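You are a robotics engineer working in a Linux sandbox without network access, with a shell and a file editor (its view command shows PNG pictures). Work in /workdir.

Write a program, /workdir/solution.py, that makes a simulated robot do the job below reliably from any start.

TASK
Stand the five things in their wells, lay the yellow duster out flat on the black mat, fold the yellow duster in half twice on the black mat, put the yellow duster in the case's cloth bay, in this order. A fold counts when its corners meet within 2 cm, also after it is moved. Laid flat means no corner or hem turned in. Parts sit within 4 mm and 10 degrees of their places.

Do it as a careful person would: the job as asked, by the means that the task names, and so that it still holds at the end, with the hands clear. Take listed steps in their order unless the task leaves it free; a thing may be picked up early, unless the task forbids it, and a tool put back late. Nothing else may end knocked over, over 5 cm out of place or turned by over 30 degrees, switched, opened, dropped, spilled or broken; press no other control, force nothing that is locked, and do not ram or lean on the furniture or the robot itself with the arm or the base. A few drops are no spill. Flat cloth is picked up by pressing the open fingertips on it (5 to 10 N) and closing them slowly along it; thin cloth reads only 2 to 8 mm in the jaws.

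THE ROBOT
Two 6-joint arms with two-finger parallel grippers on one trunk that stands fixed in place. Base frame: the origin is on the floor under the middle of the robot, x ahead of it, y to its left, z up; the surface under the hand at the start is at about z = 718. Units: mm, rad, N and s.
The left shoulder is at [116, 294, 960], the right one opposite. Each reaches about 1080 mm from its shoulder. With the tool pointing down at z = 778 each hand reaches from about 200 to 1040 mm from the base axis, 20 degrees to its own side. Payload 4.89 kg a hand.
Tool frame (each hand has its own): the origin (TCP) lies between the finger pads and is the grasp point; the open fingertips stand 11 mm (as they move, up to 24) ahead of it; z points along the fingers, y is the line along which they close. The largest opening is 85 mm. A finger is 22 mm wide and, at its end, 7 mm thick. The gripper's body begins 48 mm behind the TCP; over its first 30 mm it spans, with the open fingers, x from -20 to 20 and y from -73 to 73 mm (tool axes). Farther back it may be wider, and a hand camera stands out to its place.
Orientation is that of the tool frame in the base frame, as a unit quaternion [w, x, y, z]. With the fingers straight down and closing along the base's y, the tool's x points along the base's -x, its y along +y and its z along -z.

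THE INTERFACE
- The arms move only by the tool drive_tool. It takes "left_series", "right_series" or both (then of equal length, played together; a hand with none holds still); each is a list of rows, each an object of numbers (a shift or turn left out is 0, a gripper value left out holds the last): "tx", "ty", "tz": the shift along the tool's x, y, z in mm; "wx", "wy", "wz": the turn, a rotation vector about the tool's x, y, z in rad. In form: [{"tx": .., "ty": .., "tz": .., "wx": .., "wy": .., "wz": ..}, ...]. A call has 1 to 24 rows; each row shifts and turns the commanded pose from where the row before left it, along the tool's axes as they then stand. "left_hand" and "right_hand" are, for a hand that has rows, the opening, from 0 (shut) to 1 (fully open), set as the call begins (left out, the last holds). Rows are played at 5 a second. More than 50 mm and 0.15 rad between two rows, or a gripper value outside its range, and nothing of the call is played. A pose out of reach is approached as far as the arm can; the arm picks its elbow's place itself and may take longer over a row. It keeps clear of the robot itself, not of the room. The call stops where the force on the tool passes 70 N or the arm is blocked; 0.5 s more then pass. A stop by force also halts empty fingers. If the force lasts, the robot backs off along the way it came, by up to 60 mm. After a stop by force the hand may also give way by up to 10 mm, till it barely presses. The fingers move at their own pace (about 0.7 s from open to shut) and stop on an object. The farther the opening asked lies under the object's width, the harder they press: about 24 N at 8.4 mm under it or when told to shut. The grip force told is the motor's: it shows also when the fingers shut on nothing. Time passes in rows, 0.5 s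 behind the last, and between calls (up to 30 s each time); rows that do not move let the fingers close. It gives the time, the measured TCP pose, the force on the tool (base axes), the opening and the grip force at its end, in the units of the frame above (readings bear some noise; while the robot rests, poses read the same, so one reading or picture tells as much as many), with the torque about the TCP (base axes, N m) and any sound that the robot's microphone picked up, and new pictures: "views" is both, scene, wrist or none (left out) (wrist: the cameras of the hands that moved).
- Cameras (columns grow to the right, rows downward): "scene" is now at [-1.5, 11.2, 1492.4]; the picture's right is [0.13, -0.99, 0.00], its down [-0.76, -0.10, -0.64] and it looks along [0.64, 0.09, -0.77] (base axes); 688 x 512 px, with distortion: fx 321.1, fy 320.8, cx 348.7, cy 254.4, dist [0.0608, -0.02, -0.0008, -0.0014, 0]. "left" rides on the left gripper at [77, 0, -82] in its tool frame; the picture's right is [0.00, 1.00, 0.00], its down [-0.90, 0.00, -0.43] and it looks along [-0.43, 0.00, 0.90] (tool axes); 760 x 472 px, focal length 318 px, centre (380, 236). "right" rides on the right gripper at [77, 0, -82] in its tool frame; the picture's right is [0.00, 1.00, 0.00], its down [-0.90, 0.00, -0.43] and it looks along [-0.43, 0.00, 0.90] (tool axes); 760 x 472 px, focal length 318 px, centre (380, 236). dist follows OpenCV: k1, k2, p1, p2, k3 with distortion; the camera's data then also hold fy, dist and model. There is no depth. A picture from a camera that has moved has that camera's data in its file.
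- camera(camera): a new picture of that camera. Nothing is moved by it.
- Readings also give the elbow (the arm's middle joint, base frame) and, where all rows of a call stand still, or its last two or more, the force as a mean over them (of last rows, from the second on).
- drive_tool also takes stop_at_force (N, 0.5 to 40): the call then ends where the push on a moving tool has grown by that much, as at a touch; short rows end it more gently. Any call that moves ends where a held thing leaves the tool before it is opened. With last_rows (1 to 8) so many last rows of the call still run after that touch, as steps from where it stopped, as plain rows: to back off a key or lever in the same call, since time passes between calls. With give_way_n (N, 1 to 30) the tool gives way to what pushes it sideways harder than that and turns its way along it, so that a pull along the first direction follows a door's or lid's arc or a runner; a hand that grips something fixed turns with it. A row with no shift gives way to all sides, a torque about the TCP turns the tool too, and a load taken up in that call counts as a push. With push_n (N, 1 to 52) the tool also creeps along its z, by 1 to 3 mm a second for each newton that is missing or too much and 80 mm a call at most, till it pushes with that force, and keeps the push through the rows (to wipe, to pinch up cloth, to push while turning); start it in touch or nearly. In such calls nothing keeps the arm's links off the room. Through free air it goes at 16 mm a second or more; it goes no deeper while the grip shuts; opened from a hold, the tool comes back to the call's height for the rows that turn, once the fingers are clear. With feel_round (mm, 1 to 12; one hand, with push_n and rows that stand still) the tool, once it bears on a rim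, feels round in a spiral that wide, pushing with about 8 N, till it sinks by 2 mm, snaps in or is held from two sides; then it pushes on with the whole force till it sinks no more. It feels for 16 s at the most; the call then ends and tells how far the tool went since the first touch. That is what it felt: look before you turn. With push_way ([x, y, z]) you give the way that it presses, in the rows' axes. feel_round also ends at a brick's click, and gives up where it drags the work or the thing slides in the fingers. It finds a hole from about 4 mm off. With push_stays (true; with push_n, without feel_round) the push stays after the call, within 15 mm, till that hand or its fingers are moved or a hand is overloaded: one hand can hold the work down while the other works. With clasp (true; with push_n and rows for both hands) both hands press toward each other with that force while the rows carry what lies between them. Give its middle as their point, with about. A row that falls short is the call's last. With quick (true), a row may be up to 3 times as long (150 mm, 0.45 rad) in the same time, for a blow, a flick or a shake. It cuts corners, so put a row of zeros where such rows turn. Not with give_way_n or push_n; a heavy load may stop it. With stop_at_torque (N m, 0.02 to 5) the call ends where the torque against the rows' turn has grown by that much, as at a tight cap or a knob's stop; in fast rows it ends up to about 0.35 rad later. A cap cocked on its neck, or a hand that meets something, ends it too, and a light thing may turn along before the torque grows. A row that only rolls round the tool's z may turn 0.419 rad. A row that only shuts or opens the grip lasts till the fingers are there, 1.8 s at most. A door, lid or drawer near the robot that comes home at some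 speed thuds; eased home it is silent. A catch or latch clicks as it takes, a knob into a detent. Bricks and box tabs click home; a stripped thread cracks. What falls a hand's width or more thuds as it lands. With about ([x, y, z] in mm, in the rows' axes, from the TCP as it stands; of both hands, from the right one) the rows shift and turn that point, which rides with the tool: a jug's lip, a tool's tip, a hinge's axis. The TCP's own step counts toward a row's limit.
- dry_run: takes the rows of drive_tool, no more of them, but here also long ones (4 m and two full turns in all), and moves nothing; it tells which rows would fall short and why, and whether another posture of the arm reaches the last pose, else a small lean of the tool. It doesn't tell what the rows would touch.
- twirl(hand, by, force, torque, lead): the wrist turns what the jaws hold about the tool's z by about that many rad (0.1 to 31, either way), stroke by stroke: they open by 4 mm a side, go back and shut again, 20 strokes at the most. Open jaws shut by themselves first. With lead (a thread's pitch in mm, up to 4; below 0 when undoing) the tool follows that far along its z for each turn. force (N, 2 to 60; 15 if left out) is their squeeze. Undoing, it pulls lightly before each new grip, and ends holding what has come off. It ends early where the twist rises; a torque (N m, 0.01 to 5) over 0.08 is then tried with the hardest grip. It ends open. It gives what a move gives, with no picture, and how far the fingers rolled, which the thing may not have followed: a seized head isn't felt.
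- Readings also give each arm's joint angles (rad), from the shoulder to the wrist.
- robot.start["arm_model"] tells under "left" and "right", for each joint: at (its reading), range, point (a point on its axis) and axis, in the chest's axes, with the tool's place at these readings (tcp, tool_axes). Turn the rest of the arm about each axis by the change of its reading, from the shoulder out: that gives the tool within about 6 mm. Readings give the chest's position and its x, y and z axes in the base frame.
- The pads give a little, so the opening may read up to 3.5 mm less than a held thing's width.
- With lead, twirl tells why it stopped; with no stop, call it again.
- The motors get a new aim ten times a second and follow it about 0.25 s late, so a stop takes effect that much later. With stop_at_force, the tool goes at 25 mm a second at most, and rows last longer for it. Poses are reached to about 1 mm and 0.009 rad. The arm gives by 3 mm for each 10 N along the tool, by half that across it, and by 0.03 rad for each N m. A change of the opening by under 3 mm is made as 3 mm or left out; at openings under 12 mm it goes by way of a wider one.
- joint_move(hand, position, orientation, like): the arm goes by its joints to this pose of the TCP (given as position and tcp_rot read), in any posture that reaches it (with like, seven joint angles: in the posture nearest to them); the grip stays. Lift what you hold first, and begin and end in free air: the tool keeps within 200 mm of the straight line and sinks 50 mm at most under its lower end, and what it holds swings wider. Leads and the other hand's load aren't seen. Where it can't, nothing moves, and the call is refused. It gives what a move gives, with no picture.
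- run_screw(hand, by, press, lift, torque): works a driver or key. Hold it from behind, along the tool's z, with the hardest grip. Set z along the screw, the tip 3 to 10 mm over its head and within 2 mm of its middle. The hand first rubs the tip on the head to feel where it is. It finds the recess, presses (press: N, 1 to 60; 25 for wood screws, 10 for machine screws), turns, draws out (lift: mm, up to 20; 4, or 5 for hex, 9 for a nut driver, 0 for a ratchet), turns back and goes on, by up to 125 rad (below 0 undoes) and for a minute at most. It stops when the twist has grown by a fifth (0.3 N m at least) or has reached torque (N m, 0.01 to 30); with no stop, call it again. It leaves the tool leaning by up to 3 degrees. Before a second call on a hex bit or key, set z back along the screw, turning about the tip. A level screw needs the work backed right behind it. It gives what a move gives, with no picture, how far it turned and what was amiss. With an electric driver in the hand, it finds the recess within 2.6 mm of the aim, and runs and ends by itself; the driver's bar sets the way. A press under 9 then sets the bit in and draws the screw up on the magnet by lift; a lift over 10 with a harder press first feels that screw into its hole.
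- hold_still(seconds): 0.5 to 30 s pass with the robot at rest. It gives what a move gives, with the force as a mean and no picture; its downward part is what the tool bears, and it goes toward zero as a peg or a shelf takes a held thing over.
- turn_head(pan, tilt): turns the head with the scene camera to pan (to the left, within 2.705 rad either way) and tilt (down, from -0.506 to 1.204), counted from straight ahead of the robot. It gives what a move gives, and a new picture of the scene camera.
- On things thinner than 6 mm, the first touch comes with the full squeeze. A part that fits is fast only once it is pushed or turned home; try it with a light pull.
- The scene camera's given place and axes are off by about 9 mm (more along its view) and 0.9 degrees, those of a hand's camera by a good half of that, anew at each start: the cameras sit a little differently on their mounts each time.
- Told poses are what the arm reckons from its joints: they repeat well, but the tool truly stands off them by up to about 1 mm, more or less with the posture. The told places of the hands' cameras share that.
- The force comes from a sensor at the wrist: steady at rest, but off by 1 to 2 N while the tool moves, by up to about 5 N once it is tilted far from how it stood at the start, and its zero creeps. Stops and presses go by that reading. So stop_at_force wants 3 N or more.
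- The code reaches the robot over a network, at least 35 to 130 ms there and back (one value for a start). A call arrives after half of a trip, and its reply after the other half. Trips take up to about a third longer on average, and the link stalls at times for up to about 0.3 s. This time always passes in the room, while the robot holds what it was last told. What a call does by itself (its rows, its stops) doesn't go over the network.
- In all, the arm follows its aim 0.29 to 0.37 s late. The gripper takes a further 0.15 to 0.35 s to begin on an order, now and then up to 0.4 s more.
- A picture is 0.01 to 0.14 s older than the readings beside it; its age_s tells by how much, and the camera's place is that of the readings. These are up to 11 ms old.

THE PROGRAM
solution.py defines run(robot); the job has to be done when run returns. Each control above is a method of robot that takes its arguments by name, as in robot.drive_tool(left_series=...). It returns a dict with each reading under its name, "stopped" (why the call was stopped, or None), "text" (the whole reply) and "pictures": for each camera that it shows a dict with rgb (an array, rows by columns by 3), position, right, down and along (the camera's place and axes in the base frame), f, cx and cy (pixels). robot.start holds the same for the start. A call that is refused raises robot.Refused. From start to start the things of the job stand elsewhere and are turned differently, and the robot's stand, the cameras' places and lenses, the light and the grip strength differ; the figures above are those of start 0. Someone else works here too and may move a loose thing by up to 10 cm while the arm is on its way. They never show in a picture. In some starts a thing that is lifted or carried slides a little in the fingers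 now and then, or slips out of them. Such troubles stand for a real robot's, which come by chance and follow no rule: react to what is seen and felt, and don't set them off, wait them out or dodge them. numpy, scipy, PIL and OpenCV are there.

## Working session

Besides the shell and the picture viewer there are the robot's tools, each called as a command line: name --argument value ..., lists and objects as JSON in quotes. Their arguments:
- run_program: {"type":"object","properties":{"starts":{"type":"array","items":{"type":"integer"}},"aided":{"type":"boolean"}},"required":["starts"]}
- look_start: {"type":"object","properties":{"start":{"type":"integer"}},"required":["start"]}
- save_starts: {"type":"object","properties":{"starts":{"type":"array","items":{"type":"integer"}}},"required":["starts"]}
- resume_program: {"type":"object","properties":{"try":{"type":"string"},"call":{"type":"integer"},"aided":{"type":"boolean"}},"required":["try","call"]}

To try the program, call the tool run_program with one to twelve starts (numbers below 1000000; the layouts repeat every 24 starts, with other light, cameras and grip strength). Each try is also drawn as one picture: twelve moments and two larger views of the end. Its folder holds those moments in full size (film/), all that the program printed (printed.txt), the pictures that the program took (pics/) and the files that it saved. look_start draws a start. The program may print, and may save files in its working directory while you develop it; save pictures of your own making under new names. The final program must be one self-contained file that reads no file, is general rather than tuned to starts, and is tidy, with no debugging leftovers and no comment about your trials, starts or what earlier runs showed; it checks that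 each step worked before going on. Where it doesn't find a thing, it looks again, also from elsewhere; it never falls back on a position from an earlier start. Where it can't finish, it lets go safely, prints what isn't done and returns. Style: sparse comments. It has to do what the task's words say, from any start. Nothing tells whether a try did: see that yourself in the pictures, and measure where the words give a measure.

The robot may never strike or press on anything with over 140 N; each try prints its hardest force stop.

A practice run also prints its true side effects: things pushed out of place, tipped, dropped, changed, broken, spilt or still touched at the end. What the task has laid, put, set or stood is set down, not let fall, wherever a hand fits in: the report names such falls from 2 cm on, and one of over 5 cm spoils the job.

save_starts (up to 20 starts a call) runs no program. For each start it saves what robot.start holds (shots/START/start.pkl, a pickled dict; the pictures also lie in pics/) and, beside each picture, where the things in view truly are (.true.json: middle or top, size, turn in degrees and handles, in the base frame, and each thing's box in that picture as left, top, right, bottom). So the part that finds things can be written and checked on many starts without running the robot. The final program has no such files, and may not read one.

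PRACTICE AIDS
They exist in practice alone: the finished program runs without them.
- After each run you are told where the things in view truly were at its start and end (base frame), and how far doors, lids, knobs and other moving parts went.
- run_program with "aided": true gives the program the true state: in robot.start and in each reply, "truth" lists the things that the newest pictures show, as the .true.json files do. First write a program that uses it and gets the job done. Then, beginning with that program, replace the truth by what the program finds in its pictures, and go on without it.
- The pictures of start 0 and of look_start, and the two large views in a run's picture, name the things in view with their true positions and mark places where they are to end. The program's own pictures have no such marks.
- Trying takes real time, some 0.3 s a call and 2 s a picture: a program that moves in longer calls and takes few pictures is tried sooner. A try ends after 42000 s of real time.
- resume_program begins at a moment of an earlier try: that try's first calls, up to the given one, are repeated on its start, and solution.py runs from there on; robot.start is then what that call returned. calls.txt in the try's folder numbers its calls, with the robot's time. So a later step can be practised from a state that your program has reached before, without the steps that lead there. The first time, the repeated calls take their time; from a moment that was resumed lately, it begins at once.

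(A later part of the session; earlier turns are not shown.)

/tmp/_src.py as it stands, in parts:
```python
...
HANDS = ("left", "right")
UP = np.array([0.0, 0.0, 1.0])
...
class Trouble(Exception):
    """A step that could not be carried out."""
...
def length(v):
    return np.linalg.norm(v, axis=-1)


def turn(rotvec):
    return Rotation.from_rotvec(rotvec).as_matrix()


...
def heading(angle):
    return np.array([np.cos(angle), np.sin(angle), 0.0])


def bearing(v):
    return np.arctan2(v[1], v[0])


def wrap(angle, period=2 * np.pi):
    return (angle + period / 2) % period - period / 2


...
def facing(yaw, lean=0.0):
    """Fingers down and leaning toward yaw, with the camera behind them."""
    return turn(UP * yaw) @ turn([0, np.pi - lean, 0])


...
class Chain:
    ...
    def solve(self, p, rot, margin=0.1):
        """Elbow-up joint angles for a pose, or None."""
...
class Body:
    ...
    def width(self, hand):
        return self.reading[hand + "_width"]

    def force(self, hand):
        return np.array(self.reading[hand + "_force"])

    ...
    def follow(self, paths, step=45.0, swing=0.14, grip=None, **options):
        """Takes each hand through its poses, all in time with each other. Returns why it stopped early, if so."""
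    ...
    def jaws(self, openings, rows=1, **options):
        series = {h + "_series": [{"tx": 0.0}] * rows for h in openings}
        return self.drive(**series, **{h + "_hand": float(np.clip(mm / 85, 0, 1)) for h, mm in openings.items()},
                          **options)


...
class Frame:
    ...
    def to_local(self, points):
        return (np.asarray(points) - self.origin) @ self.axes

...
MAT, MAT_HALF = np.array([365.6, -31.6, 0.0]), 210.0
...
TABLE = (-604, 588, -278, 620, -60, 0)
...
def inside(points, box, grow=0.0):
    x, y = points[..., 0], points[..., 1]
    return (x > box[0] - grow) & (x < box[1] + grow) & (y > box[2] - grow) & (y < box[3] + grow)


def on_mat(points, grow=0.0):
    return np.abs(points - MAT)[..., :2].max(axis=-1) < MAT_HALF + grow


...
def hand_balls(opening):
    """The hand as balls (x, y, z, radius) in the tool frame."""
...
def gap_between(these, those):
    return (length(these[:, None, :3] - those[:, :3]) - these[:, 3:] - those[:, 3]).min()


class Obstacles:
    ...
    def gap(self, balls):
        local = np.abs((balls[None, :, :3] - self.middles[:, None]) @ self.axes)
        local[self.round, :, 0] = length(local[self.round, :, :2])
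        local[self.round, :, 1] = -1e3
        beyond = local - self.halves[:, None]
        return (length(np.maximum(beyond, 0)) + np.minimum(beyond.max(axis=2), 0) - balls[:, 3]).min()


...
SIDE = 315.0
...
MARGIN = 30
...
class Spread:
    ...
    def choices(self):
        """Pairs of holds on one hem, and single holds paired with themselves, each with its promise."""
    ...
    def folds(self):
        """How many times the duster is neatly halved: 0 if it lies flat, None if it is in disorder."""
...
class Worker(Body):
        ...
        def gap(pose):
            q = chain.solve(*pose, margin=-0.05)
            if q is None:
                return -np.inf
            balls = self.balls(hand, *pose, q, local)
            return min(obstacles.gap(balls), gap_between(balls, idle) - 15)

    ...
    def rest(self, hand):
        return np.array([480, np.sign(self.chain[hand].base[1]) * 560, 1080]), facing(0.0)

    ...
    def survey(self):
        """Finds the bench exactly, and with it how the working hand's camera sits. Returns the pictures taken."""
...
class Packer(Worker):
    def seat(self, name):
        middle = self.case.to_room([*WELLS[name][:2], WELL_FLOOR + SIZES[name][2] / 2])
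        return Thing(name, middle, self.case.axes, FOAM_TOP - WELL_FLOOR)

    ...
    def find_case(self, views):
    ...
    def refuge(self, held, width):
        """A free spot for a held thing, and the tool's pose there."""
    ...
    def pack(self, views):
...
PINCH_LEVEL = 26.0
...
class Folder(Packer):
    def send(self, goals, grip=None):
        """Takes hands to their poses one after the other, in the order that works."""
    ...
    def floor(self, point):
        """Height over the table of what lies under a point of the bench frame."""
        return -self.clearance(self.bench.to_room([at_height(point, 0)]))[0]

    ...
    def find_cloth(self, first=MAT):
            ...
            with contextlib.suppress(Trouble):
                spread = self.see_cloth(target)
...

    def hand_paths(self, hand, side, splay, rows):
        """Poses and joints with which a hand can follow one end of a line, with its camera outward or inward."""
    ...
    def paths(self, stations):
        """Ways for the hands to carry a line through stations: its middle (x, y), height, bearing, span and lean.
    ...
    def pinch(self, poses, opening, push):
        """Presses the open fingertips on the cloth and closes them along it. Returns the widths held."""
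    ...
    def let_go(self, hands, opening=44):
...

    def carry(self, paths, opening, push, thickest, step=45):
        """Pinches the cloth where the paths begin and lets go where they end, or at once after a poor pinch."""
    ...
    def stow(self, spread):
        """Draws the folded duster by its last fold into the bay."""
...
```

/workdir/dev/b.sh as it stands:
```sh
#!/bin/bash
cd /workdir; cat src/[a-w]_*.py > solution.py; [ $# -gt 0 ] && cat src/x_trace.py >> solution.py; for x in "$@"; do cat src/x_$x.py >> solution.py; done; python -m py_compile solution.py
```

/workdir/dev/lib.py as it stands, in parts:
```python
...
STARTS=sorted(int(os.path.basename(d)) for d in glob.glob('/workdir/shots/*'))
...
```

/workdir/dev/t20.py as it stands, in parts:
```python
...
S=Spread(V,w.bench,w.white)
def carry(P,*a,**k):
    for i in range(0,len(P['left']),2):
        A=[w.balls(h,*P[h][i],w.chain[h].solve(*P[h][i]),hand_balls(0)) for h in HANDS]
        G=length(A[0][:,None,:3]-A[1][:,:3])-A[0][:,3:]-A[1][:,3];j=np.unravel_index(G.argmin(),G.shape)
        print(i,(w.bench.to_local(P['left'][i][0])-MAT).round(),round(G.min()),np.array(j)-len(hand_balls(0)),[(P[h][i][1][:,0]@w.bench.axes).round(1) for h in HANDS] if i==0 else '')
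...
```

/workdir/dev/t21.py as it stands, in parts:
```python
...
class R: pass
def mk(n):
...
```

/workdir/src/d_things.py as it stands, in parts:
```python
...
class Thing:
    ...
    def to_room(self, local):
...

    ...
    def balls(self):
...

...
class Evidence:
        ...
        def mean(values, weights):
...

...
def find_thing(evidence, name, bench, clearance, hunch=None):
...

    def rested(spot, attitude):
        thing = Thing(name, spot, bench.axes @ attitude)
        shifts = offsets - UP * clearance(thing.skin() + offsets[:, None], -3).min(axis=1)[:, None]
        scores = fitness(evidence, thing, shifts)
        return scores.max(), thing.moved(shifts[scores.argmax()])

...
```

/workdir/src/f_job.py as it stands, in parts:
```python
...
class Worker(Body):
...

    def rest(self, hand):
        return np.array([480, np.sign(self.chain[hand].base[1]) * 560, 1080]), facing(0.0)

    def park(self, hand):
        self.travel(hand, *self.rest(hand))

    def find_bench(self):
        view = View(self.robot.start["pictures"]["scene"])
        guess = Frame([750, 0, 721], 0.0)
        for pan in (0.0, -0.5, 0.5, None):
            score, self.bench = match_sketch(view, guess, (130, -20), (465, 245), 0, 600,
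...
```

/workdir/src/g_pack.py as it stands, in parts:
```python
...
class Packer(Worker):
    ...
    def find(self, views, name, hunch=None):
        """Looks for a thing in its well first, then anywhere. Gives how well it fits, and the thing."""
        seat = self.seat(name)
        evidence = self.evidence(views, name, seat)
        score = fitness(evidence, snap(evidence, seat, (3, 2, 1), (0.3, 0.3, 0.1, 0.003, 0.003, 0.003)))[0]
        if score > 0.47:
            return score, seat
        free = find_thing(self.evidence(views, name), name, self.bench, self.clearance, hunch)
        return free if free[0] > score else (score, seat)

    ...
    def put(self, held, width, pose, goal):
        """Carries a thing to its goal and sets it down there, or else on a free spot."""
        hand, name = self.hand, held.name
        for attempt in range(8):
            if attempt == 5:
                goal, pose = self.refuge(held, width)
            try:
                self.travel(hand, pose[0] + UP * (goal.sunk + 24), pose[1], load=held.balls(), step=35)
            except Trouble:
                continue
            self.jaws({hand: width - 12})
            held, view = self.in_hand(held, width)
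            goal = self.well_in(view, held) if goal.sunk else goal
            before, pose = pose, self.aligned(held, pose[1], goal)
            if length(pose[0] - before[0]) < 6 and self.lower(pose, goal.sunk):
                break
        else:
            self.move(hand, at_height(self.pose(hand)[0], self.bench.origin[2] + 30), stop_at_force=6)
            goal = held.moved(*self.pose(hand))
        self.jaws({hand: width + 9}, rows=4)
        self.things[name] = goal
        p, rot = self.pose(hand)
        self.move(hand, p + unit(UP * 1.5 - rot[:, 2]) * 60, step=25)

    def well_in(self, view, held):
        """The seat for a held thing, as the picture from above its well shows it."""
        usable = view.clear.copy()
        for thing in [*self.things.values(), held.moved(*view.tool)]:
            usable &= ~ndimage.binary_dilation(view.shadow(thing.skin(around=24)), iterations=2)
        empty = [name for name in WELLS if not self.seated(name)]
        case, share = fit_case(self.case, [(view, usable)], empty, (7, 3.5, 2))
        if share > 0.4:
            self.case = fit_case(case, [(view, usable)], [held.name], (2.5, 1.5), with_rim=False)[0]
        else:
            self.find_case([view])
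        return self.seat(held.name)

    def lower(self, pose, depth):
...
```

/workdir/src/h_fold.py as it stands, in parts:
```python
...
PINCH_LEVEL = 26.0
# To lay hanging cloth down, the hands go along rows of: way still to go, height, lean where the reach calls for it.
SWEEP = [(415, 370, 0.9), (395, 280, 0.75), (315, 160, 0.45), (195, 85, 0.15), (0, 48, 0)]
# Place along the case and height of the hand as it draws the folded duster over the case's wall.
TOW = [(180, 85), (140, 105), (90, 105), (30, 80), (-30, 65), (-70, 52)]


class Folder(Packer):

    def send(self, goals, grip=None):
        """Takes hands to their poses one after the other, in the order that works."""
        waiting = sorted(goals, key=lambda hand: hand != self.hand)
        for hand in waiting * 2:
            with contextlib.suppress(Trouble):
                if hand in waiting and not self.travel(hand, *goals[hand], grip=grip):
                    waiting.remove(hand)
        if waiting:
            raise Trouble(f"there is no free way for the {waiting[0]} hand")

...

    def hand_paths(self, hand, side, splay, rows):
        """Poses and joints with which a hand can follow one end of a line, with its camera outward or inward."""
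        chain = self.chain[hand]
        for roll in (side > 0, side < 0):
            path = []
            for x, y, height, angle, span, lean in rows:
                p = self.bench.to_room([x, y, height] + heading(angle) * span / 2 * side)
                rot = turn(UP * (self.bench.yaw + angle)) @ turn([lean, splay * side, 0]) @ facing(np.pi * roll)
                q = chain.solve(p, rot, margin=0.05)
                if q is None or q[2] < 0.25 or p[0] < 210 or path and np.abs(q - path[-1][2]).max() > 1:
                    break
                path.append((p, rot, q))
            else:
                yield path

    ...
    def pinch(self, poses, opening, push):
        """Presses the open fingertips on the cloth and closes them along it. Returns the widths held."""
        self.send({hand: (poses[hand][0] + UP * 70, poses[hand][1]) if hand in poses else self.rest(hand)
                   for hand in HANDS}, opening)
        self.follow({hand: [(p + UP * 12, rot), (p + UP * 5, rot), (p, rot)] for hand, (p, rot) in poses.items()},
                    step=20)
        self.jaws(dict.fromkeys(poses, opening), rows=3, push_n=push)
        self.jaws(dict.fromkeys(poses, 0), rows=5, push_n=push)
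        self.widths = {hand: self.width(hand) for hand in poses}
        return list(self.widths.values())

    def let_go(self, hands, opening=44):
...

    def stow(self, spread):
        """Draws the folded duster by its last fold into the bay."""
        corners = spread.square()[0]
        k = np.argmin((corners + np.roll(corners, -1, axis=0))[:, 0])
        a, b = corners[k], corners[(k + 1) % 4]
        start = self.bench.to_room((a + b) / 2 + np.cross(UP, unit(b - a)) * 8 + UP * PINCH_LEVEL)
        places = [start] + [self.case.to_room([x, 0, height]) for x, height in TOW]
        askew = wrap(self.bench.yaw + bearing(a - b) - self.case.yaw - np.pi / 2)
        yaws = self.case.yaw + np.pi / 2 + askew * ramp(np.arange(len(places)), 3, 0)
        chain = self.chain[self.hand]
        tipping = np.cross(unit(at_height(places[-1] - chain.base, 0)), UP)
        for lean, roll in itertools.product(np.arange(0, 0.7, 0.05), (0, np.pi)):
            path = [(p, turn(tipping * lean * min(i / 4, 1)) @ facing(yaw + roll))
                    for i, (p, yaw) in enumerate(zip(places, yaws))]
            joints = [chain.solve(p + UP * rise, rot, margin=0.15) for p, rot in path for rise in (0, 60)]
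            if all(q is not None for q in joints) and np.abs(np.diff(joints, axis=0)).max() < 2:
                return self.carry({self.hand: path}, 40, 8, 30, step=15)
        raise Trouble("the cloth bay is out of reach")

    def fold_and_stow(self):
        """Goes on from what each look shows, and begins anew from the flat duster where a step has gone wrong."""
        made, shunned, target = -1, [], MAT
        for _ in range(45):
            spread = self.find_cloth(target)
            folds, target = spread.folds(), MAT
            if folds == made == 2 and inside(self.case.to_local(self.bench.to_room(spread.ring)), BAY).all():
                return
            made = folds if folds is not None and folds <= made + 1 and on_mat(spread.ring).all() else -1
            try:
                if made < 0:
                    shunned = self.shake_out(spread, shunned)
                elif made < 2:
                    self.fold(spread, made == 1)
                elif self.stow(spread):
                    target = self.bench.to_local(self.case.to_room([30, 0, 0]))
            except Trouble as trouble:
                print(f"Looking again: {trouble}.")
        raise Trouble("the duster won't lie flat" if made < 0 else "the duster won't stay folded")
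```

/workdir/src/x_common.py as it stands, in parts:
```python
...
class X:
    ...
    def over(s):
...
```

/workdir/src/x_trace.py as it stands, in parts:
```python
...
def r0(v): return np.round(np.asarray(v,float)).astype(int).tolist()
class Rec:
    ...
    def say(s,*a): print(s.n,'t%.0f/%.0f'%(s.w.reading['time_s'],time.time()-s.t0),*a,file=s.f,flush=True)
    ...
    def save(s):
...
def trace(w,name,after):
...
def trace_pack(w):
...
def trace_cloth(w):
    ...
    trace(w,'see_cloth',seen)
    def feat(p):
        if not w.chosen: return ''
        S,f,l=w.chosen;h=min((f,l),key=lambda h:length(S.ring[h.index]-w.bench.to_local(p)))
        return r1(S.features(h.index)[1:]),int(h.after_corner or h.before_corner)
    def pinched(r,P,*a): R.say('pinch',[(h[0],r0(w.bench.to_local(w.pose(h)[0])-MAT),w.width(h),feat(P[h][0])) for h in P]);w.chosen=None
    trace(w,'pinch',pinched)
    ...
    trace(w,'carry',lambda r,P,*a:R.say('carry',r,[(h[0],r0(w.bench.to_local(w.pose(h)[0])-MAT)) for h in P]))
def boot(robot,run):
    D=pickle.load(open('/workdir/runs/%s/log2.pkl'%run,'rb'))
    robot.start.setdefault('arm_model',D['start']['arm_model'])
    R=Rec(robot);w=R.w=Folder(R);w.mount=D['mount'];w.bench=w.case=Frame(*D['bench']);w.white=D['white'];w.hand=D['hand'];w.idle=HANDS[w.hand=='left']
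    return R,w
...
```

View /workdir/shots/100/pics/000_scene.png

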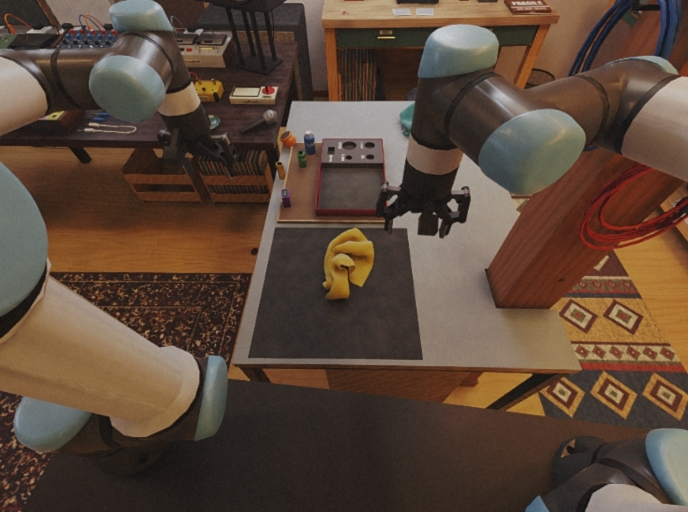

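```bash
cd /workdir
cat > src/x_p1.py <<'E'
def run(robot):
    R,w=boot(robot,open('/workdir/dev/which').read().strip());trace_cloth(w)
    V=[(50,8,0),(62,8,0),(50,8,1),(50,15,0),(50,4,0),(38,8,0),(64,6,1)];out={v:[] for v in V}
    S=w.find_cloth();m=S.middle
    xs=[-110,40,-60,90,-10,115,-85,15,65,-35,-100,0,100,-50,50,-120,75,-25,25,-75,110]
    for i,x in enumerate(xs):
        o,f,slow=v=V[i%7]
        P={h:p[0] for h,p in next(w.paths([(m[0]+x,m[1],26,np.pi/2,114,0)]*2)).items()}
        if i==0: w.send({h:(p+UP*60,r) for h,(p,r) in P.items()},o)
        w.follow({h:[(p+UP*35,r),(p+UP*12,r),(p+UP*5,r),(p,r)] for h,(p,r) in P.items()},step=25,grip=dict.fromkeys(P,o))
        w.jaws(dict.fromkeys(P,o),rows=3,push_n=f)
        if slow:
            for k in range(o-8,12,-8): w.jaws(dict.fromkeys(P,k),rows=2,push_n=f)
        w.jaws(dict.fromkeys(P,0),rows=5,push_n=f)
        a=[w.width(h) for h in HANDS];F=[round(w.force(h)[2]) for h in HANDS]
        out[v].append((a,F))
        w.jaws(dict.fromkeys(P,o),rows=5,push_n=f)
        w.follow({h:[(p+UP*35,r)] for h,(p,r) in P.items()},step=25)
    for v in V: print(v,out[v])
    w.find_cloth();R.save()
E
echo 027_start106 > dev/which; dev/b.sh p1
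```

```text
(no output)
```

resume_program --try "027_start106" --call 192 --aided true

```text
start 106: the program ran to its end; ended at 827 s after 159 calls; force stops 0; side effects: none; picture: runs/030_start106/film.png
truly, at the start (base frame, mm): brass slide middle [834.0, 573.0, 735.0], turned 44.0 degrees; fret paste tin middle [882.0, 501.0, 755.0], turned 38.0 degrees; pocket tuner middle [697.0, 338.0, 758.0], turned 93.0 degrees; gloss cleaner bottle middle [796.0, 436.0, 777.0], turned 2.0 degrees; string oil bottle middle [789.0, 506.0, 757.0], turned 136.0 degrees; yellow duster middle [594.0, -8.0, 739.0], its own corners [[532.0, -71.0, 724.0], [583.0, 14.0, 724.0], [712.0, 58.0, 724.0], [588.0, -93.0, 724.0]], 28% lying open; black mat top [599.0, 9.0, 723.0], turned 44.0 degrees; case's cloth bay top [883.0, 241.0, 740.0], turned -136.0 degrees; coiled lead middle [868.0, -273.0, 1283.0], turned -136.0 degrees
truly, at the end (base frame, mm): brass slide middle [978.0, 351.0, 777.0], turned 140.0 degrees; fret paste tin middle [1028.0, 401.0, 767.0], turned 138.0 degrees; pocket tuner middle [960.0, 426.0, 770.0], turned 45.0 degrees; gloss cleaner bottle middle [1083.0, 347.0, 789.0], turned -8.0 degrees; string oil bottle middle [1033.0, 297.0, 781.0], turned 128.0 degrees; yellow duster middle [649.0, -17.0, 727.0], its own corners [[624.0, 147.0, 729.0], [629.0, 151.0, 725.0], [526.0, -133.0, 728.0], [555.0, -120.0, 726.0]], 48% lying open; black mat top [599.0, 9.0, 723.0], turned 44.0 degrees; case's cloth bay top [883.0, 241.0, 740.0], turned -136.0 degrees; coiled lead middle [868.0, -273.0, 1283.0], turned -136.0 degrees; coiled lead middle [874.0, -407.0, 1133.0], turned -46.0 degrees
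truly, parts that move: cassette winder crank turns from 0 (shut) to 360 (open) degrees: -0 at the start, -0 to -0 on the way, -0 at the end
(50, 8, 0) [([8.1, 6.5], [8, 8]), ([3.9, 3.1], [7, 9]), ([0.0, 4.4], [8, 7])]
(62, 8, 0) [([8.1, 4.7], [7, 9]), ([3.9, 6.5], [8, 8]), ([3.6, 2.1], [9, 8])]
(50, 8, 1) [([12.0, 6.8], [7, 9]), ([9.1, 4.7], [7, 9]), ([0.0, 3.9], [8, 9])]
(50, 15, 0) [([6.8, 7.5], [16, 15]), ([9.9, 8.3], [17, 15]), ([6.5, 3.1], [16, 16])]
(50, 4, 0) [([5.2, 5.7], [4, 4]), ([6.0, 3.9], [3, 5]), ([2.3, 2.9], [5, 4])]
(38, 8, 0) [([0.0, 0.0], [0, 2]), ([0.0, 0.0], [9, 7]), ([2.3, 3.9], [7, 9])]
(64, 6, 1) [([7.3, 8.1], [5, 5]), ([4.4, 3.9], [7, 6]), ([0.0, 1.3], [5, 6])]
```

```bash
cd /workdir && python - <<'E'
def sub(f,a,b):
    s=open(f).read();assert s.count(a)==1,(f,a);open(f,'w').write(s.replace(a,b))
def between(f,a,b,new):
    s=open(f).read();i=s.index(a);k=s.index(b,i);open(f,'w').write(s[:i]+new+s[k:])
open('dev/ed.py','w').write('''def sub(f,a,b):
    f='/workdir/src/'+f+'.py';s=open(f).read();assert s.count(a)==1,(f,a);open(f,'w').write(s.replace(a,b))
def between(f,a,b,new):
    f='/workdir/src/'+f+'.py';s=open(f).read();i=s.index(a);k=s.index(b,i) if b else len(s);open(f,'w').write(s[:i]+new+s[k:])
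''')
exec(open('dev/ed.py').read())
between('h_fold','# To lay hanging','# Place along','''# To lay hanging cloth down, the hands go along rows of: way still to go, height, lean where the reach calls for it.
# Drawn in over the table's edge, its tips can't be tucked under; elsewhere they have to meet the mat at a slant.
OVER_EDGE = [(415, 370, 0.9), (395, 280, 0.75), (315, 160, 0.45), (195, 85, 0.15), (0, 48, 0)]
AT_A_SLANT = [(415, 370, 0.9), (390, 335, 0.8), (250, 280, 0.6), (110, 115, 0.3), (50, 70, 0.1), (-25, 48, 0)]
# Ways to draw the duster out and what each is worth: bearing, and 1 if the held hem leads or -1 if it is turned over.
DRAWS = {(90, 1): 1.0, (180, 1): 1.0, (-90, 1): 0.85, (90, -1): 0.7, (180, -1): 0.7, (-90, -1): 0.6}
''')
between('h_fold','    def hand_paths','    def pinch','''    def hand_paths(self, hand, side, splays, rows):
        """Poses and joints with which a hand can follow one end of a line, with its camera outward or inward."""
        chain = self.chain[hand]
        for roll in (side > 0, side < 0):
            path = []
            for x, y, height, angle, span, lean in rows:
                splay = np.interp(height, (45, 100), splays)
                p = self.bench.to_room([x, y, height] + heading(angle) * (span / 2 + 18 * splay) * side)
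                rot = turn(UP * (self.bench.yaw + angle)) @ turn([lean, splay * side, 0]) @ facing(np.pi * roll)
                q = chain.solve(p, rot, margin=0.05)
                if q is None or q[2] < 0.25 or p[0] < 210 or path and np.abs(q - path[-1][2]).max() > 1:
                    break
                path.append((p, rot, q))
            else:
                yield path

    def paths(self, stations):
        """Ways for the hands to carry a line through stations: its middle (x, y), height, bearing, span and lean.

        A line with no span takes one hand. Two hands lean apart as far as their wrists need.
        """
        rows, obstacles = [stations[0]], self.obstacles()
        for first, last in zip(stations, stations[1:]):
            count = int(length(np.subtract(last, first) * [1, 1, 1, 150, 1, 150]) / 30) + 1
            rows += list(np.linspace(first, last, count + 1)[1:])
        rows.append(rows[-1] + [0, 0, 60, 0, 0, 0])
        teams = [(HANDS, splays) for splays in ((0, 0), (0.1, 0.1), (0.1, 0.2), (0.1, 0.3), (0.1, 0.42), (0.2, 0.42))]
        for team, splays in teams if rows[0][4] else [([self.hand], (0, 0)), ([self.idle], (0, 0))]:
            for sides in ((-1, 1), (1, -1)):
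                for paths in itertools.product(*(self.hand_paths(*end, splays, rows) for end in zip(team, sides))):
                    moments = ([self.balls(hand, *state, hand_balls(50)) for hand, state in zip(team, states)]
                               for states in zip(*paths))
                    if all((len(arms) < 2 or gap_between(*arms) > 38) and obstacles.gap(np.vstack(arms)) > 0
                           for arms in moments):
                        yield {hand: [state[:2] for state in path[:-1]] for hand, path in zip(team, paths)}

''')
between('h_fold','    def carry','    def stow','''    def carry(self, paths, step):
        """Takes what the hands hold to the end of the paths, or else back to where it was."""
        done = 1
        for _ in range(3):
            if not self.follow({hand: path[done:] for hand, path in paths.items()}, step=step):
                return
            done += np.argmin(sum(length([p for p, _ in path[done:]] - self.pose(h)[0]) for h, path in paths.items()))
        self.follow({hand: path[done:0:-1] for hand, path in paths.items()}, step=20)

    def shift(self, paths, opening, push, thickness, step):
        """Pinches the cloth and carries it along the paths. Returns the hands whose pinch was too thin or thick."""
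        self.pinch({hand: path[0] for hand, path in paths.items()}, opening, push)
        poor = [hand for hand in paths if not thickness[0] < self.width(hand) < thickness[1]]
        if not poor:
            self.carry(paths, step)
        self.let_go(list(paths), min(opening, 44))
        return poor

    def sweeps(self, spread, first, last, degrees, flip):
        """Paths that lift the duster by two holds on a hem, or by one, and draw it out over the mat."""
        a, b = (spread.ring[hold.index] + np.cross(UP, hold.along) * 8 for hold in (first, last))
        span, toward = length(b - a), np.radians(degrees)
        angle = bearing(b - a if span else first.along)
        end = angle + wrap(toward + flip * np.pi / 2 - angle)
        aside = (SIDE / 2 - MARGIN - span / 2) * (int(last.before_corner) - int(first.after_corner)) / 2 * (span > 0)
        drop = np.hypot(SIDE - 15, SIDE - MARGIN - span)
        level = PINCH_LEVEL + max(min(self.floor(a), self.floor(b)), 0)
        course = OVER_EDGE if degrees > 0 else AT_A_SLANT
        for leaning, short in ((0, 0), (flip, 0), (flip, -25), (0, 25), (0, 60)):
            beyond = (drop - 300) * 0.65 * (degrees > 0) - short
            places = [MAT + heading(end) * aside + heading(toward) * (130 + beyond - way) for way, _, _ in course]
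            stations = [(*(a + b)[:2] / 2, height, angle, span, 0) for height in (level, level + 70)]
            stations += [(*(spread.middle + MAT)[:2] / 2, drop + 40, angle, span, 0.3 * leaning),
                         (*places[0][:2], drop + 60, end, span, course[0][2] * leaning)]
            stations += [(*p[:2], height, end, span, lean * leaning) for p, (_, height, lean) in zip(places, course)][1:]
            yield from self.paths(stations)

    def shake_out(self, spread, shunned, draws):
        """Lifts and draws out the duster in the most promising way.

        Places where a pinch was poor are added to shunned; a draw that leaves it only nearly flat loses in worth.
        """
        def promise(choice):
            gaps = [length(spread.ring[hold.index] - place) for hold in choice[1:] for place in shunned]
            return choice[0] * (0.1 if min(gaps, default=99) < 25 else 1)

        tried, best = [], (0, None, None)
        for choice in sorted(spread.choices(), key=promise, reverse=True):
            _, first, last = choice
            if promise(choice) > best[0] and all(abs(first.index - i) + abs(last.index - k) > 20 for i, k in tried):
                tried.append((first.index, last.index))
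                for draw, worth in sorted(draws.items(), key=lambda item: -item[1]):
                    swing = wrap(np.radians(draw[0] + 90 * draw[1]) - bearing(first.along))
                    worth *= promise(choice) * (1 - abs(swing) / 15)
                    paths = worth > best[0] and next(self.sweeps(spread, first, last, *draw), None)
                    best = (worth, draw, paths) if paths else best
        _, draw, paths = best
        if not paths:
            raise Trouble("the duster is out of reach")
        poor = self.shift(paths, 50, 6, (0.6, 2.65 if len(shunned) < 2 and spread.share < 0.7 else 30), 45)
        shunned[:] = poor and shunned + [self.bench.to_local(paths[hand][0][0]) * [1, 1, 0] for hand in poor]
        if spread.share > 0.85:
            draws[draw] *= 0.75
            draws.update({key: worth / max(draws.values()) for key, worth in draws.items()})
        return draw

    def drapes(self, a, b, inset, place, toward, over_edge):
        """Paths that lift cloth by a line across it and draw it, doubled, till the line is at a place."""
        span, angle, middle = length(b - a) - 2 * inset, bearing(b - a), (a + b)[:2] / 2
        edge = inside(place - np.outer(np.arange(900), heading(toward)), TABLE).sum()
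        course = [(edge + 50, 205), (edge + 45, 120), (edge - 40, 95)] if over_edge else [
            (edge - 30, 205), (edge - 35, 170), (edge - 150, 130)]
        for swing in sorted((wrap(toward + side * np.pi / 2 - angle) for side in (-1, 1)), key=abs):
            yield from self.paths([(*middle, height, angle, span, 0) for height in (PINCH_LEVEL, 205)] + [
                (*(place - heading(toward) * way)[:2], height, angle + swing, span, 0)
                for way, height in course + [(60, 62), (0, 42)]])

    def fold(self, spread, second, edges=(True, False), grip=None):
        """Folds the duster in half; the second fold comes to face the case."""
        corners = spread.square()[0]
        middles = (corners + np.roll(corners, 1, axis=0)) / 2
        lines = [middles[::2], middles[1::2]]
        goals = [(MAT + [-way, aside, 0], np.pi) for way in (100, 60, 20) for aside in (0, -35, 35)]
        if second:
            lines = [min(lines, key=lambda line: length(line[1] - line[0]))]
        else:
            lines.sort(key=lambda line: abs(line[1] - line[0])[1])
            goals = [(MAT + [aside, way, 0], np.pi / 2) for way in (100, 60, 20) for aside in (0, 35, -35)] + goals
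        for over_edge, goal, line in itertools.product(edges, goals, lines):
            for paths in self.drapes(*line, 23 if second else 20, *goal, over_edge):
                return self.shift(paths, *(grip or ((50, 8, (0.6, 12)) if second else (44, 6, (0.6, 6)))), 22)
        raise Trouble("the duster is out of reach")

''')
sub('h_fold',"return self.carry({self.hand: path}, 40, 8, 30, step=15)","return self.shift({self.hand: path}, 40, 8, (2.5, 30), 15)")
sub('h_fold',"""        self.widths = {hand: self.width(hand) for hand in poses}
        return list(self.widths.values())
""","")
sub('h_fold'," Returns the widths held.","")
sub('h_fold',"made, shunned, target = -1, [], MAT","made, shunned, draws, target = -1, [], dict(DRAWS), MAT")
sub('h_fold',"shunned = self.shake_out(spread, shunned)","self.shake_out(spread, shunned, draws)")
sub('h_fold',"""                    self.fold(spread, made == 1)
                elif self.stow(spread):""","""                    draws = dict(DRAWS)
                    self.fold(spread, made == 1)
                elif not self.stow(spread):""")
sub('g_pack',"(0.3, 0.3, 0.1, 0.003, 0.003, 0.003)","(0.8, 0.8, 0.1, 0.003, 0.003, 0.003)")
sub('g_pack',"        return free if free[0] > score else (score, seat)","        return free if free[0] > score and length(free[1].middle - seat.middle) > 8 else (max(score, free[0]), seat)")
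sub('g_pack',"""        else:
            self.find_case([view])
""","""        else:
            with contextlib.suppress(Trouble):
                self.find_case([view])
""")
sub('g_pack',"""            if attempt == 5:
                goal, pose = self.refuge(held, width)
            try:
""","""            try:
                if attempt == 5:
                    goal, pose = self.refuge(held, width)
""")
between('f_job','    def rest','    def park','''    def rest(self, hand):
        """A pose that keeps a hand out of the way."""
        def room(pose):
            return min(obstacles.gap(self.balls(hand, *pose, chain.solve(*pose), hand_balls(85))), 20)

        chain, obstacles = self.chain[hand], self.obstacles()
        return max(((np.array([x, np.sign(chain.base[1]) * y, 1080]), facing(0.0))
                    for x, y in ((480, 560), (380, 300), (360, 200), (380, 100))), key=room)

''')
between('x_trace','    def feat','def boot','''    def pinched(r,P,*a): R.say('pinch',[(h[0],r0(w.bench.to_local(w.pose(h)[0])-MAT),w.width(h)) for h in P])
    trace(w,'pinch',pinched)
    for n in('stow','send'): trace(w,n,lambda *a:0)
    trace(w,'shake_out',lambda r,*a:R.say('draw',*r));trace(w,'fold',lambda r,S,*a:R.say('fold',*a))
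    trace(w,'carry',lambda r,P,*a:R.say('carry',[(h[0],r0(w.bench.to_local(w.pose(h)[0])-MAT),r0(max(np.degrees(np.arccos(min(1,-q[2,2]))) for p,q in P[h]))) for h in P]))
''')
E
sed -n '/^def snap/,/^def find_thing/p' src/d_things.py; cat > dev/t19.py <<'E'
exec(open('/workdir/dev/t21.py').read().split("if __name__")[0])
class Sq:
    def __init__(s,c,a,b): s.c=MAT+[*c,0]+np.array([(-a,-b,0),(a,-b,0),(a,b,0),(-a,b,0)])/2
    def square(s): return s.c,0
G=collections.defaultdict(list)
for n in [int(a) for a in sys.argv[1:]] or STARTS:
    w=mk(n);out=[]
    def shift(P,*a,**k):
        E=np.mean([[w.bench.to_local(q[0])-MAT for q in p] for p in P.values()],0);e=E[-1,:2].round();p=list(P.values())[0]
        if len(P)>1: out.append((e.astype(int).tolist(),'E' if np.abs(E[:,:2]).max()>250 else 'slant',round(max(np.arccos(min(1,-r[2,2])) for _,r in p),1)))
        return e
    w.shift=shift
    try:
        e=w.fold(Sq((0,0),315,315),0);e=w.fold(Sq(e-[0,78],317,160) if e[1]>abs(e[0]) or e[1]==20 else Sq(e+[78,0],160,317),1);w.stow(Sq(e+[70,0],160,160))
    except Trouble as t: out.append(t)
    G[str(out)].append(n)
for k,v in G.items(): print(k,v if len(v)<8 else len(v))
E
time python dev/t19.py
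```

```text
def snap(evidence, thing, reaches, leeway=(10, 10, 10, 0.3, 0.3, 0.3), axes=np.eye(3)):
    """Draws a thing's outline onto the edges in the pictures. leeway is its likely error along and about axes."""
    def varied(x):
        shift, spin = (x * leeway).reshape(2, 3) @ axes.T
        return Thing(thing.name, thing.middle + shift, turn(spin) @ thing.axes, thing.sunk)

    def errors(x):
        now = varied(x)
        return np.concatenate([np.sum((view.project(now.to_room(local)) - pixels) * normals, axis=1)
                               for view, local, pixels, normals in edges])

    x = np.zeros(6)
    for reach in reaches:
        now = varied(x)
        edges = [(e.view, (points - now.middle) @ now.axes, pixels, normals) for e in evidence
                 for points, pixels, normals in [e.edges(now, max(2, reach * e.view.scale(now.middle)))]]
        for _ in range(4):
            miss = errors(x)
            slopes = np.column_stack([(errors(x + step) - miss) / 1e-3 for step in np.eye(6) * 1e-3])
            weighted = slopes.T / (1 + (miss / max(0.7, reach / 2)) ** 2)
            x = x - np.linalg.solve(weighted @ slopes + np.eye(6), weighted @ miss + x)
    return varied(x)


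def attitudes(name):
    """Ways in which a thing may stand, lean or lie."""
    if name in PROFILES:
        rings = ((0, 1), (0.2, 6), (0.42, 10), (1.15, 20), (1.36, 20), (1.57, 24), (1.8, 20), (np.pi, 1))
        return [turn(heading(a) * tilt) for tilt, count in rings[:6 if name == "slide" else 8]
                for a in np.linspace(0, 2 * np.pi, count, endpoint=False)]
    leans = [np.eye(3)] + [turn(heading(a * np.pi / 4) * tilt) for a in range(8) for tilt in (0.27, 0.52)]
    rests = [np.eye(3), turn([np.pi / 2, 0, 0]), turn([0, np.pi / 2, 0])]
    return [lean @ turn(UP * a) @ rest for lean in leans for rest in rests for a in np.arange(12) * np.pi / 12]


def likely_spots(evidence, name, bench):
    """Places on the bench where the pictures agree on a patch of a thing's colour."""
    xs, ys = np.arange(-560, 580, 4.0), np.arange(-310, 220, 4.0)
    points = np.array([bench.grid(xs, ys, z) for z in (15, 30, 45, 60, 75)])
    total, count = 0, 0
    for e in evidence:
        values = e.view.sample(e.tint * e.telling, points)
        near, wide = (ndimage.uniform_filter(values, (1, n, n)) for n in (SIZES[name][1] // 4 | 1, 31))
        total = total + np.sqrt(np.maximum(near - wide, 0))
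        count = count + e.view.sample(e.usable, points)
    votes = total / (count + 0.5)
    for _ in range(4):
        best = np.unravel_index(votes.argmax(), votes.shape)
        if votes[best] < 0.1:
            return
        yield points[best]
        votes[length((points - points[best])[..., :2]) < 45] = 0


def find_thing(evidence, name, bench, clearance, hunch=None):
[([0, 100], 'E', np.float64(0.0)), ([-100, 0], 'E', np.float64(0.2))] 36
[([0, 100], 'E', np.float64(0.0)), ([-100, 0], 'E', np.float64(0.1))] 16
[([0, 100], 'E', np.float64(0.0)), ([-100, 0], 'E', np.float64(0.4))] 14
[([0, 100], 'E', np.float64(0.0)), ([-100, 0], 'E', np.float64(0.3))] 8
[([35, 100], 'E', np.float64(0.0)), ([-100, 0], 'E', np.float64(0.4))] [19, 43, 67, 2011, 2035]
[Trouble('the duster is out of reach')] [20]
[([-100, 0], 'E', np.float64(0.0)), ([-100, 0], 'E', np.float64(0.1))] [25]
[([0, 100], 'E', np.float64(0.0)), ([-100, 0], 'slant', np.float64(0.1))] [100, 2009]
[([-100, 0], 'E', np.float64(0.0)), ([-100, 0], 'E', np.float64(0.4))] [107, 1003, 1009, 2005]
[([35, 100], 'E', np.float64(0.0)), ([-100, 0], 'E', np.float64(0.2))] [2021]
real	0m41.549s
user	0m41.502s
sys	0m0.131s
```

```bash
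cd /workdir && cat > src/x_f2.py <<'E'
def run(robot):
    R=robot=Rec(robot);w=robot.w=Folder(robot);trace_pack(w);rng=np.random.default_rng()
    try:
        try: w.pack(w.survey())
        except Trouble as e: print('PACK',e)
        trace_cloth(w)
        made, shunned, draws = -1, [], dict(DRAWS)
        for i in range(40):
            spread = w.find_cloth();folds = spread.folds()
            made = folds if folds is not None and folds <= min(made + 1,1) and on_mat(spread.ring).all() else -1
            if made<0 and i>23: break
            try:
                if made < 0: w.shake_out(spread, shunned, draws)
                else:
                    draws = dict(DRAWS)
                    w.fold(spread, made == 1,(True,False) if rng.random()<.7 else (False,),(int(rng.choice([50,60])),int(rng.choice([8,14])),(0.6,14)) if made else None)
            except Trouble as trouble: print(trouble)
    except Exception: print(traceback.format_exc()[-400:])
    robot.say('end');robot.save()
E
dev/b.sh f2
```

```text
(no output)
```

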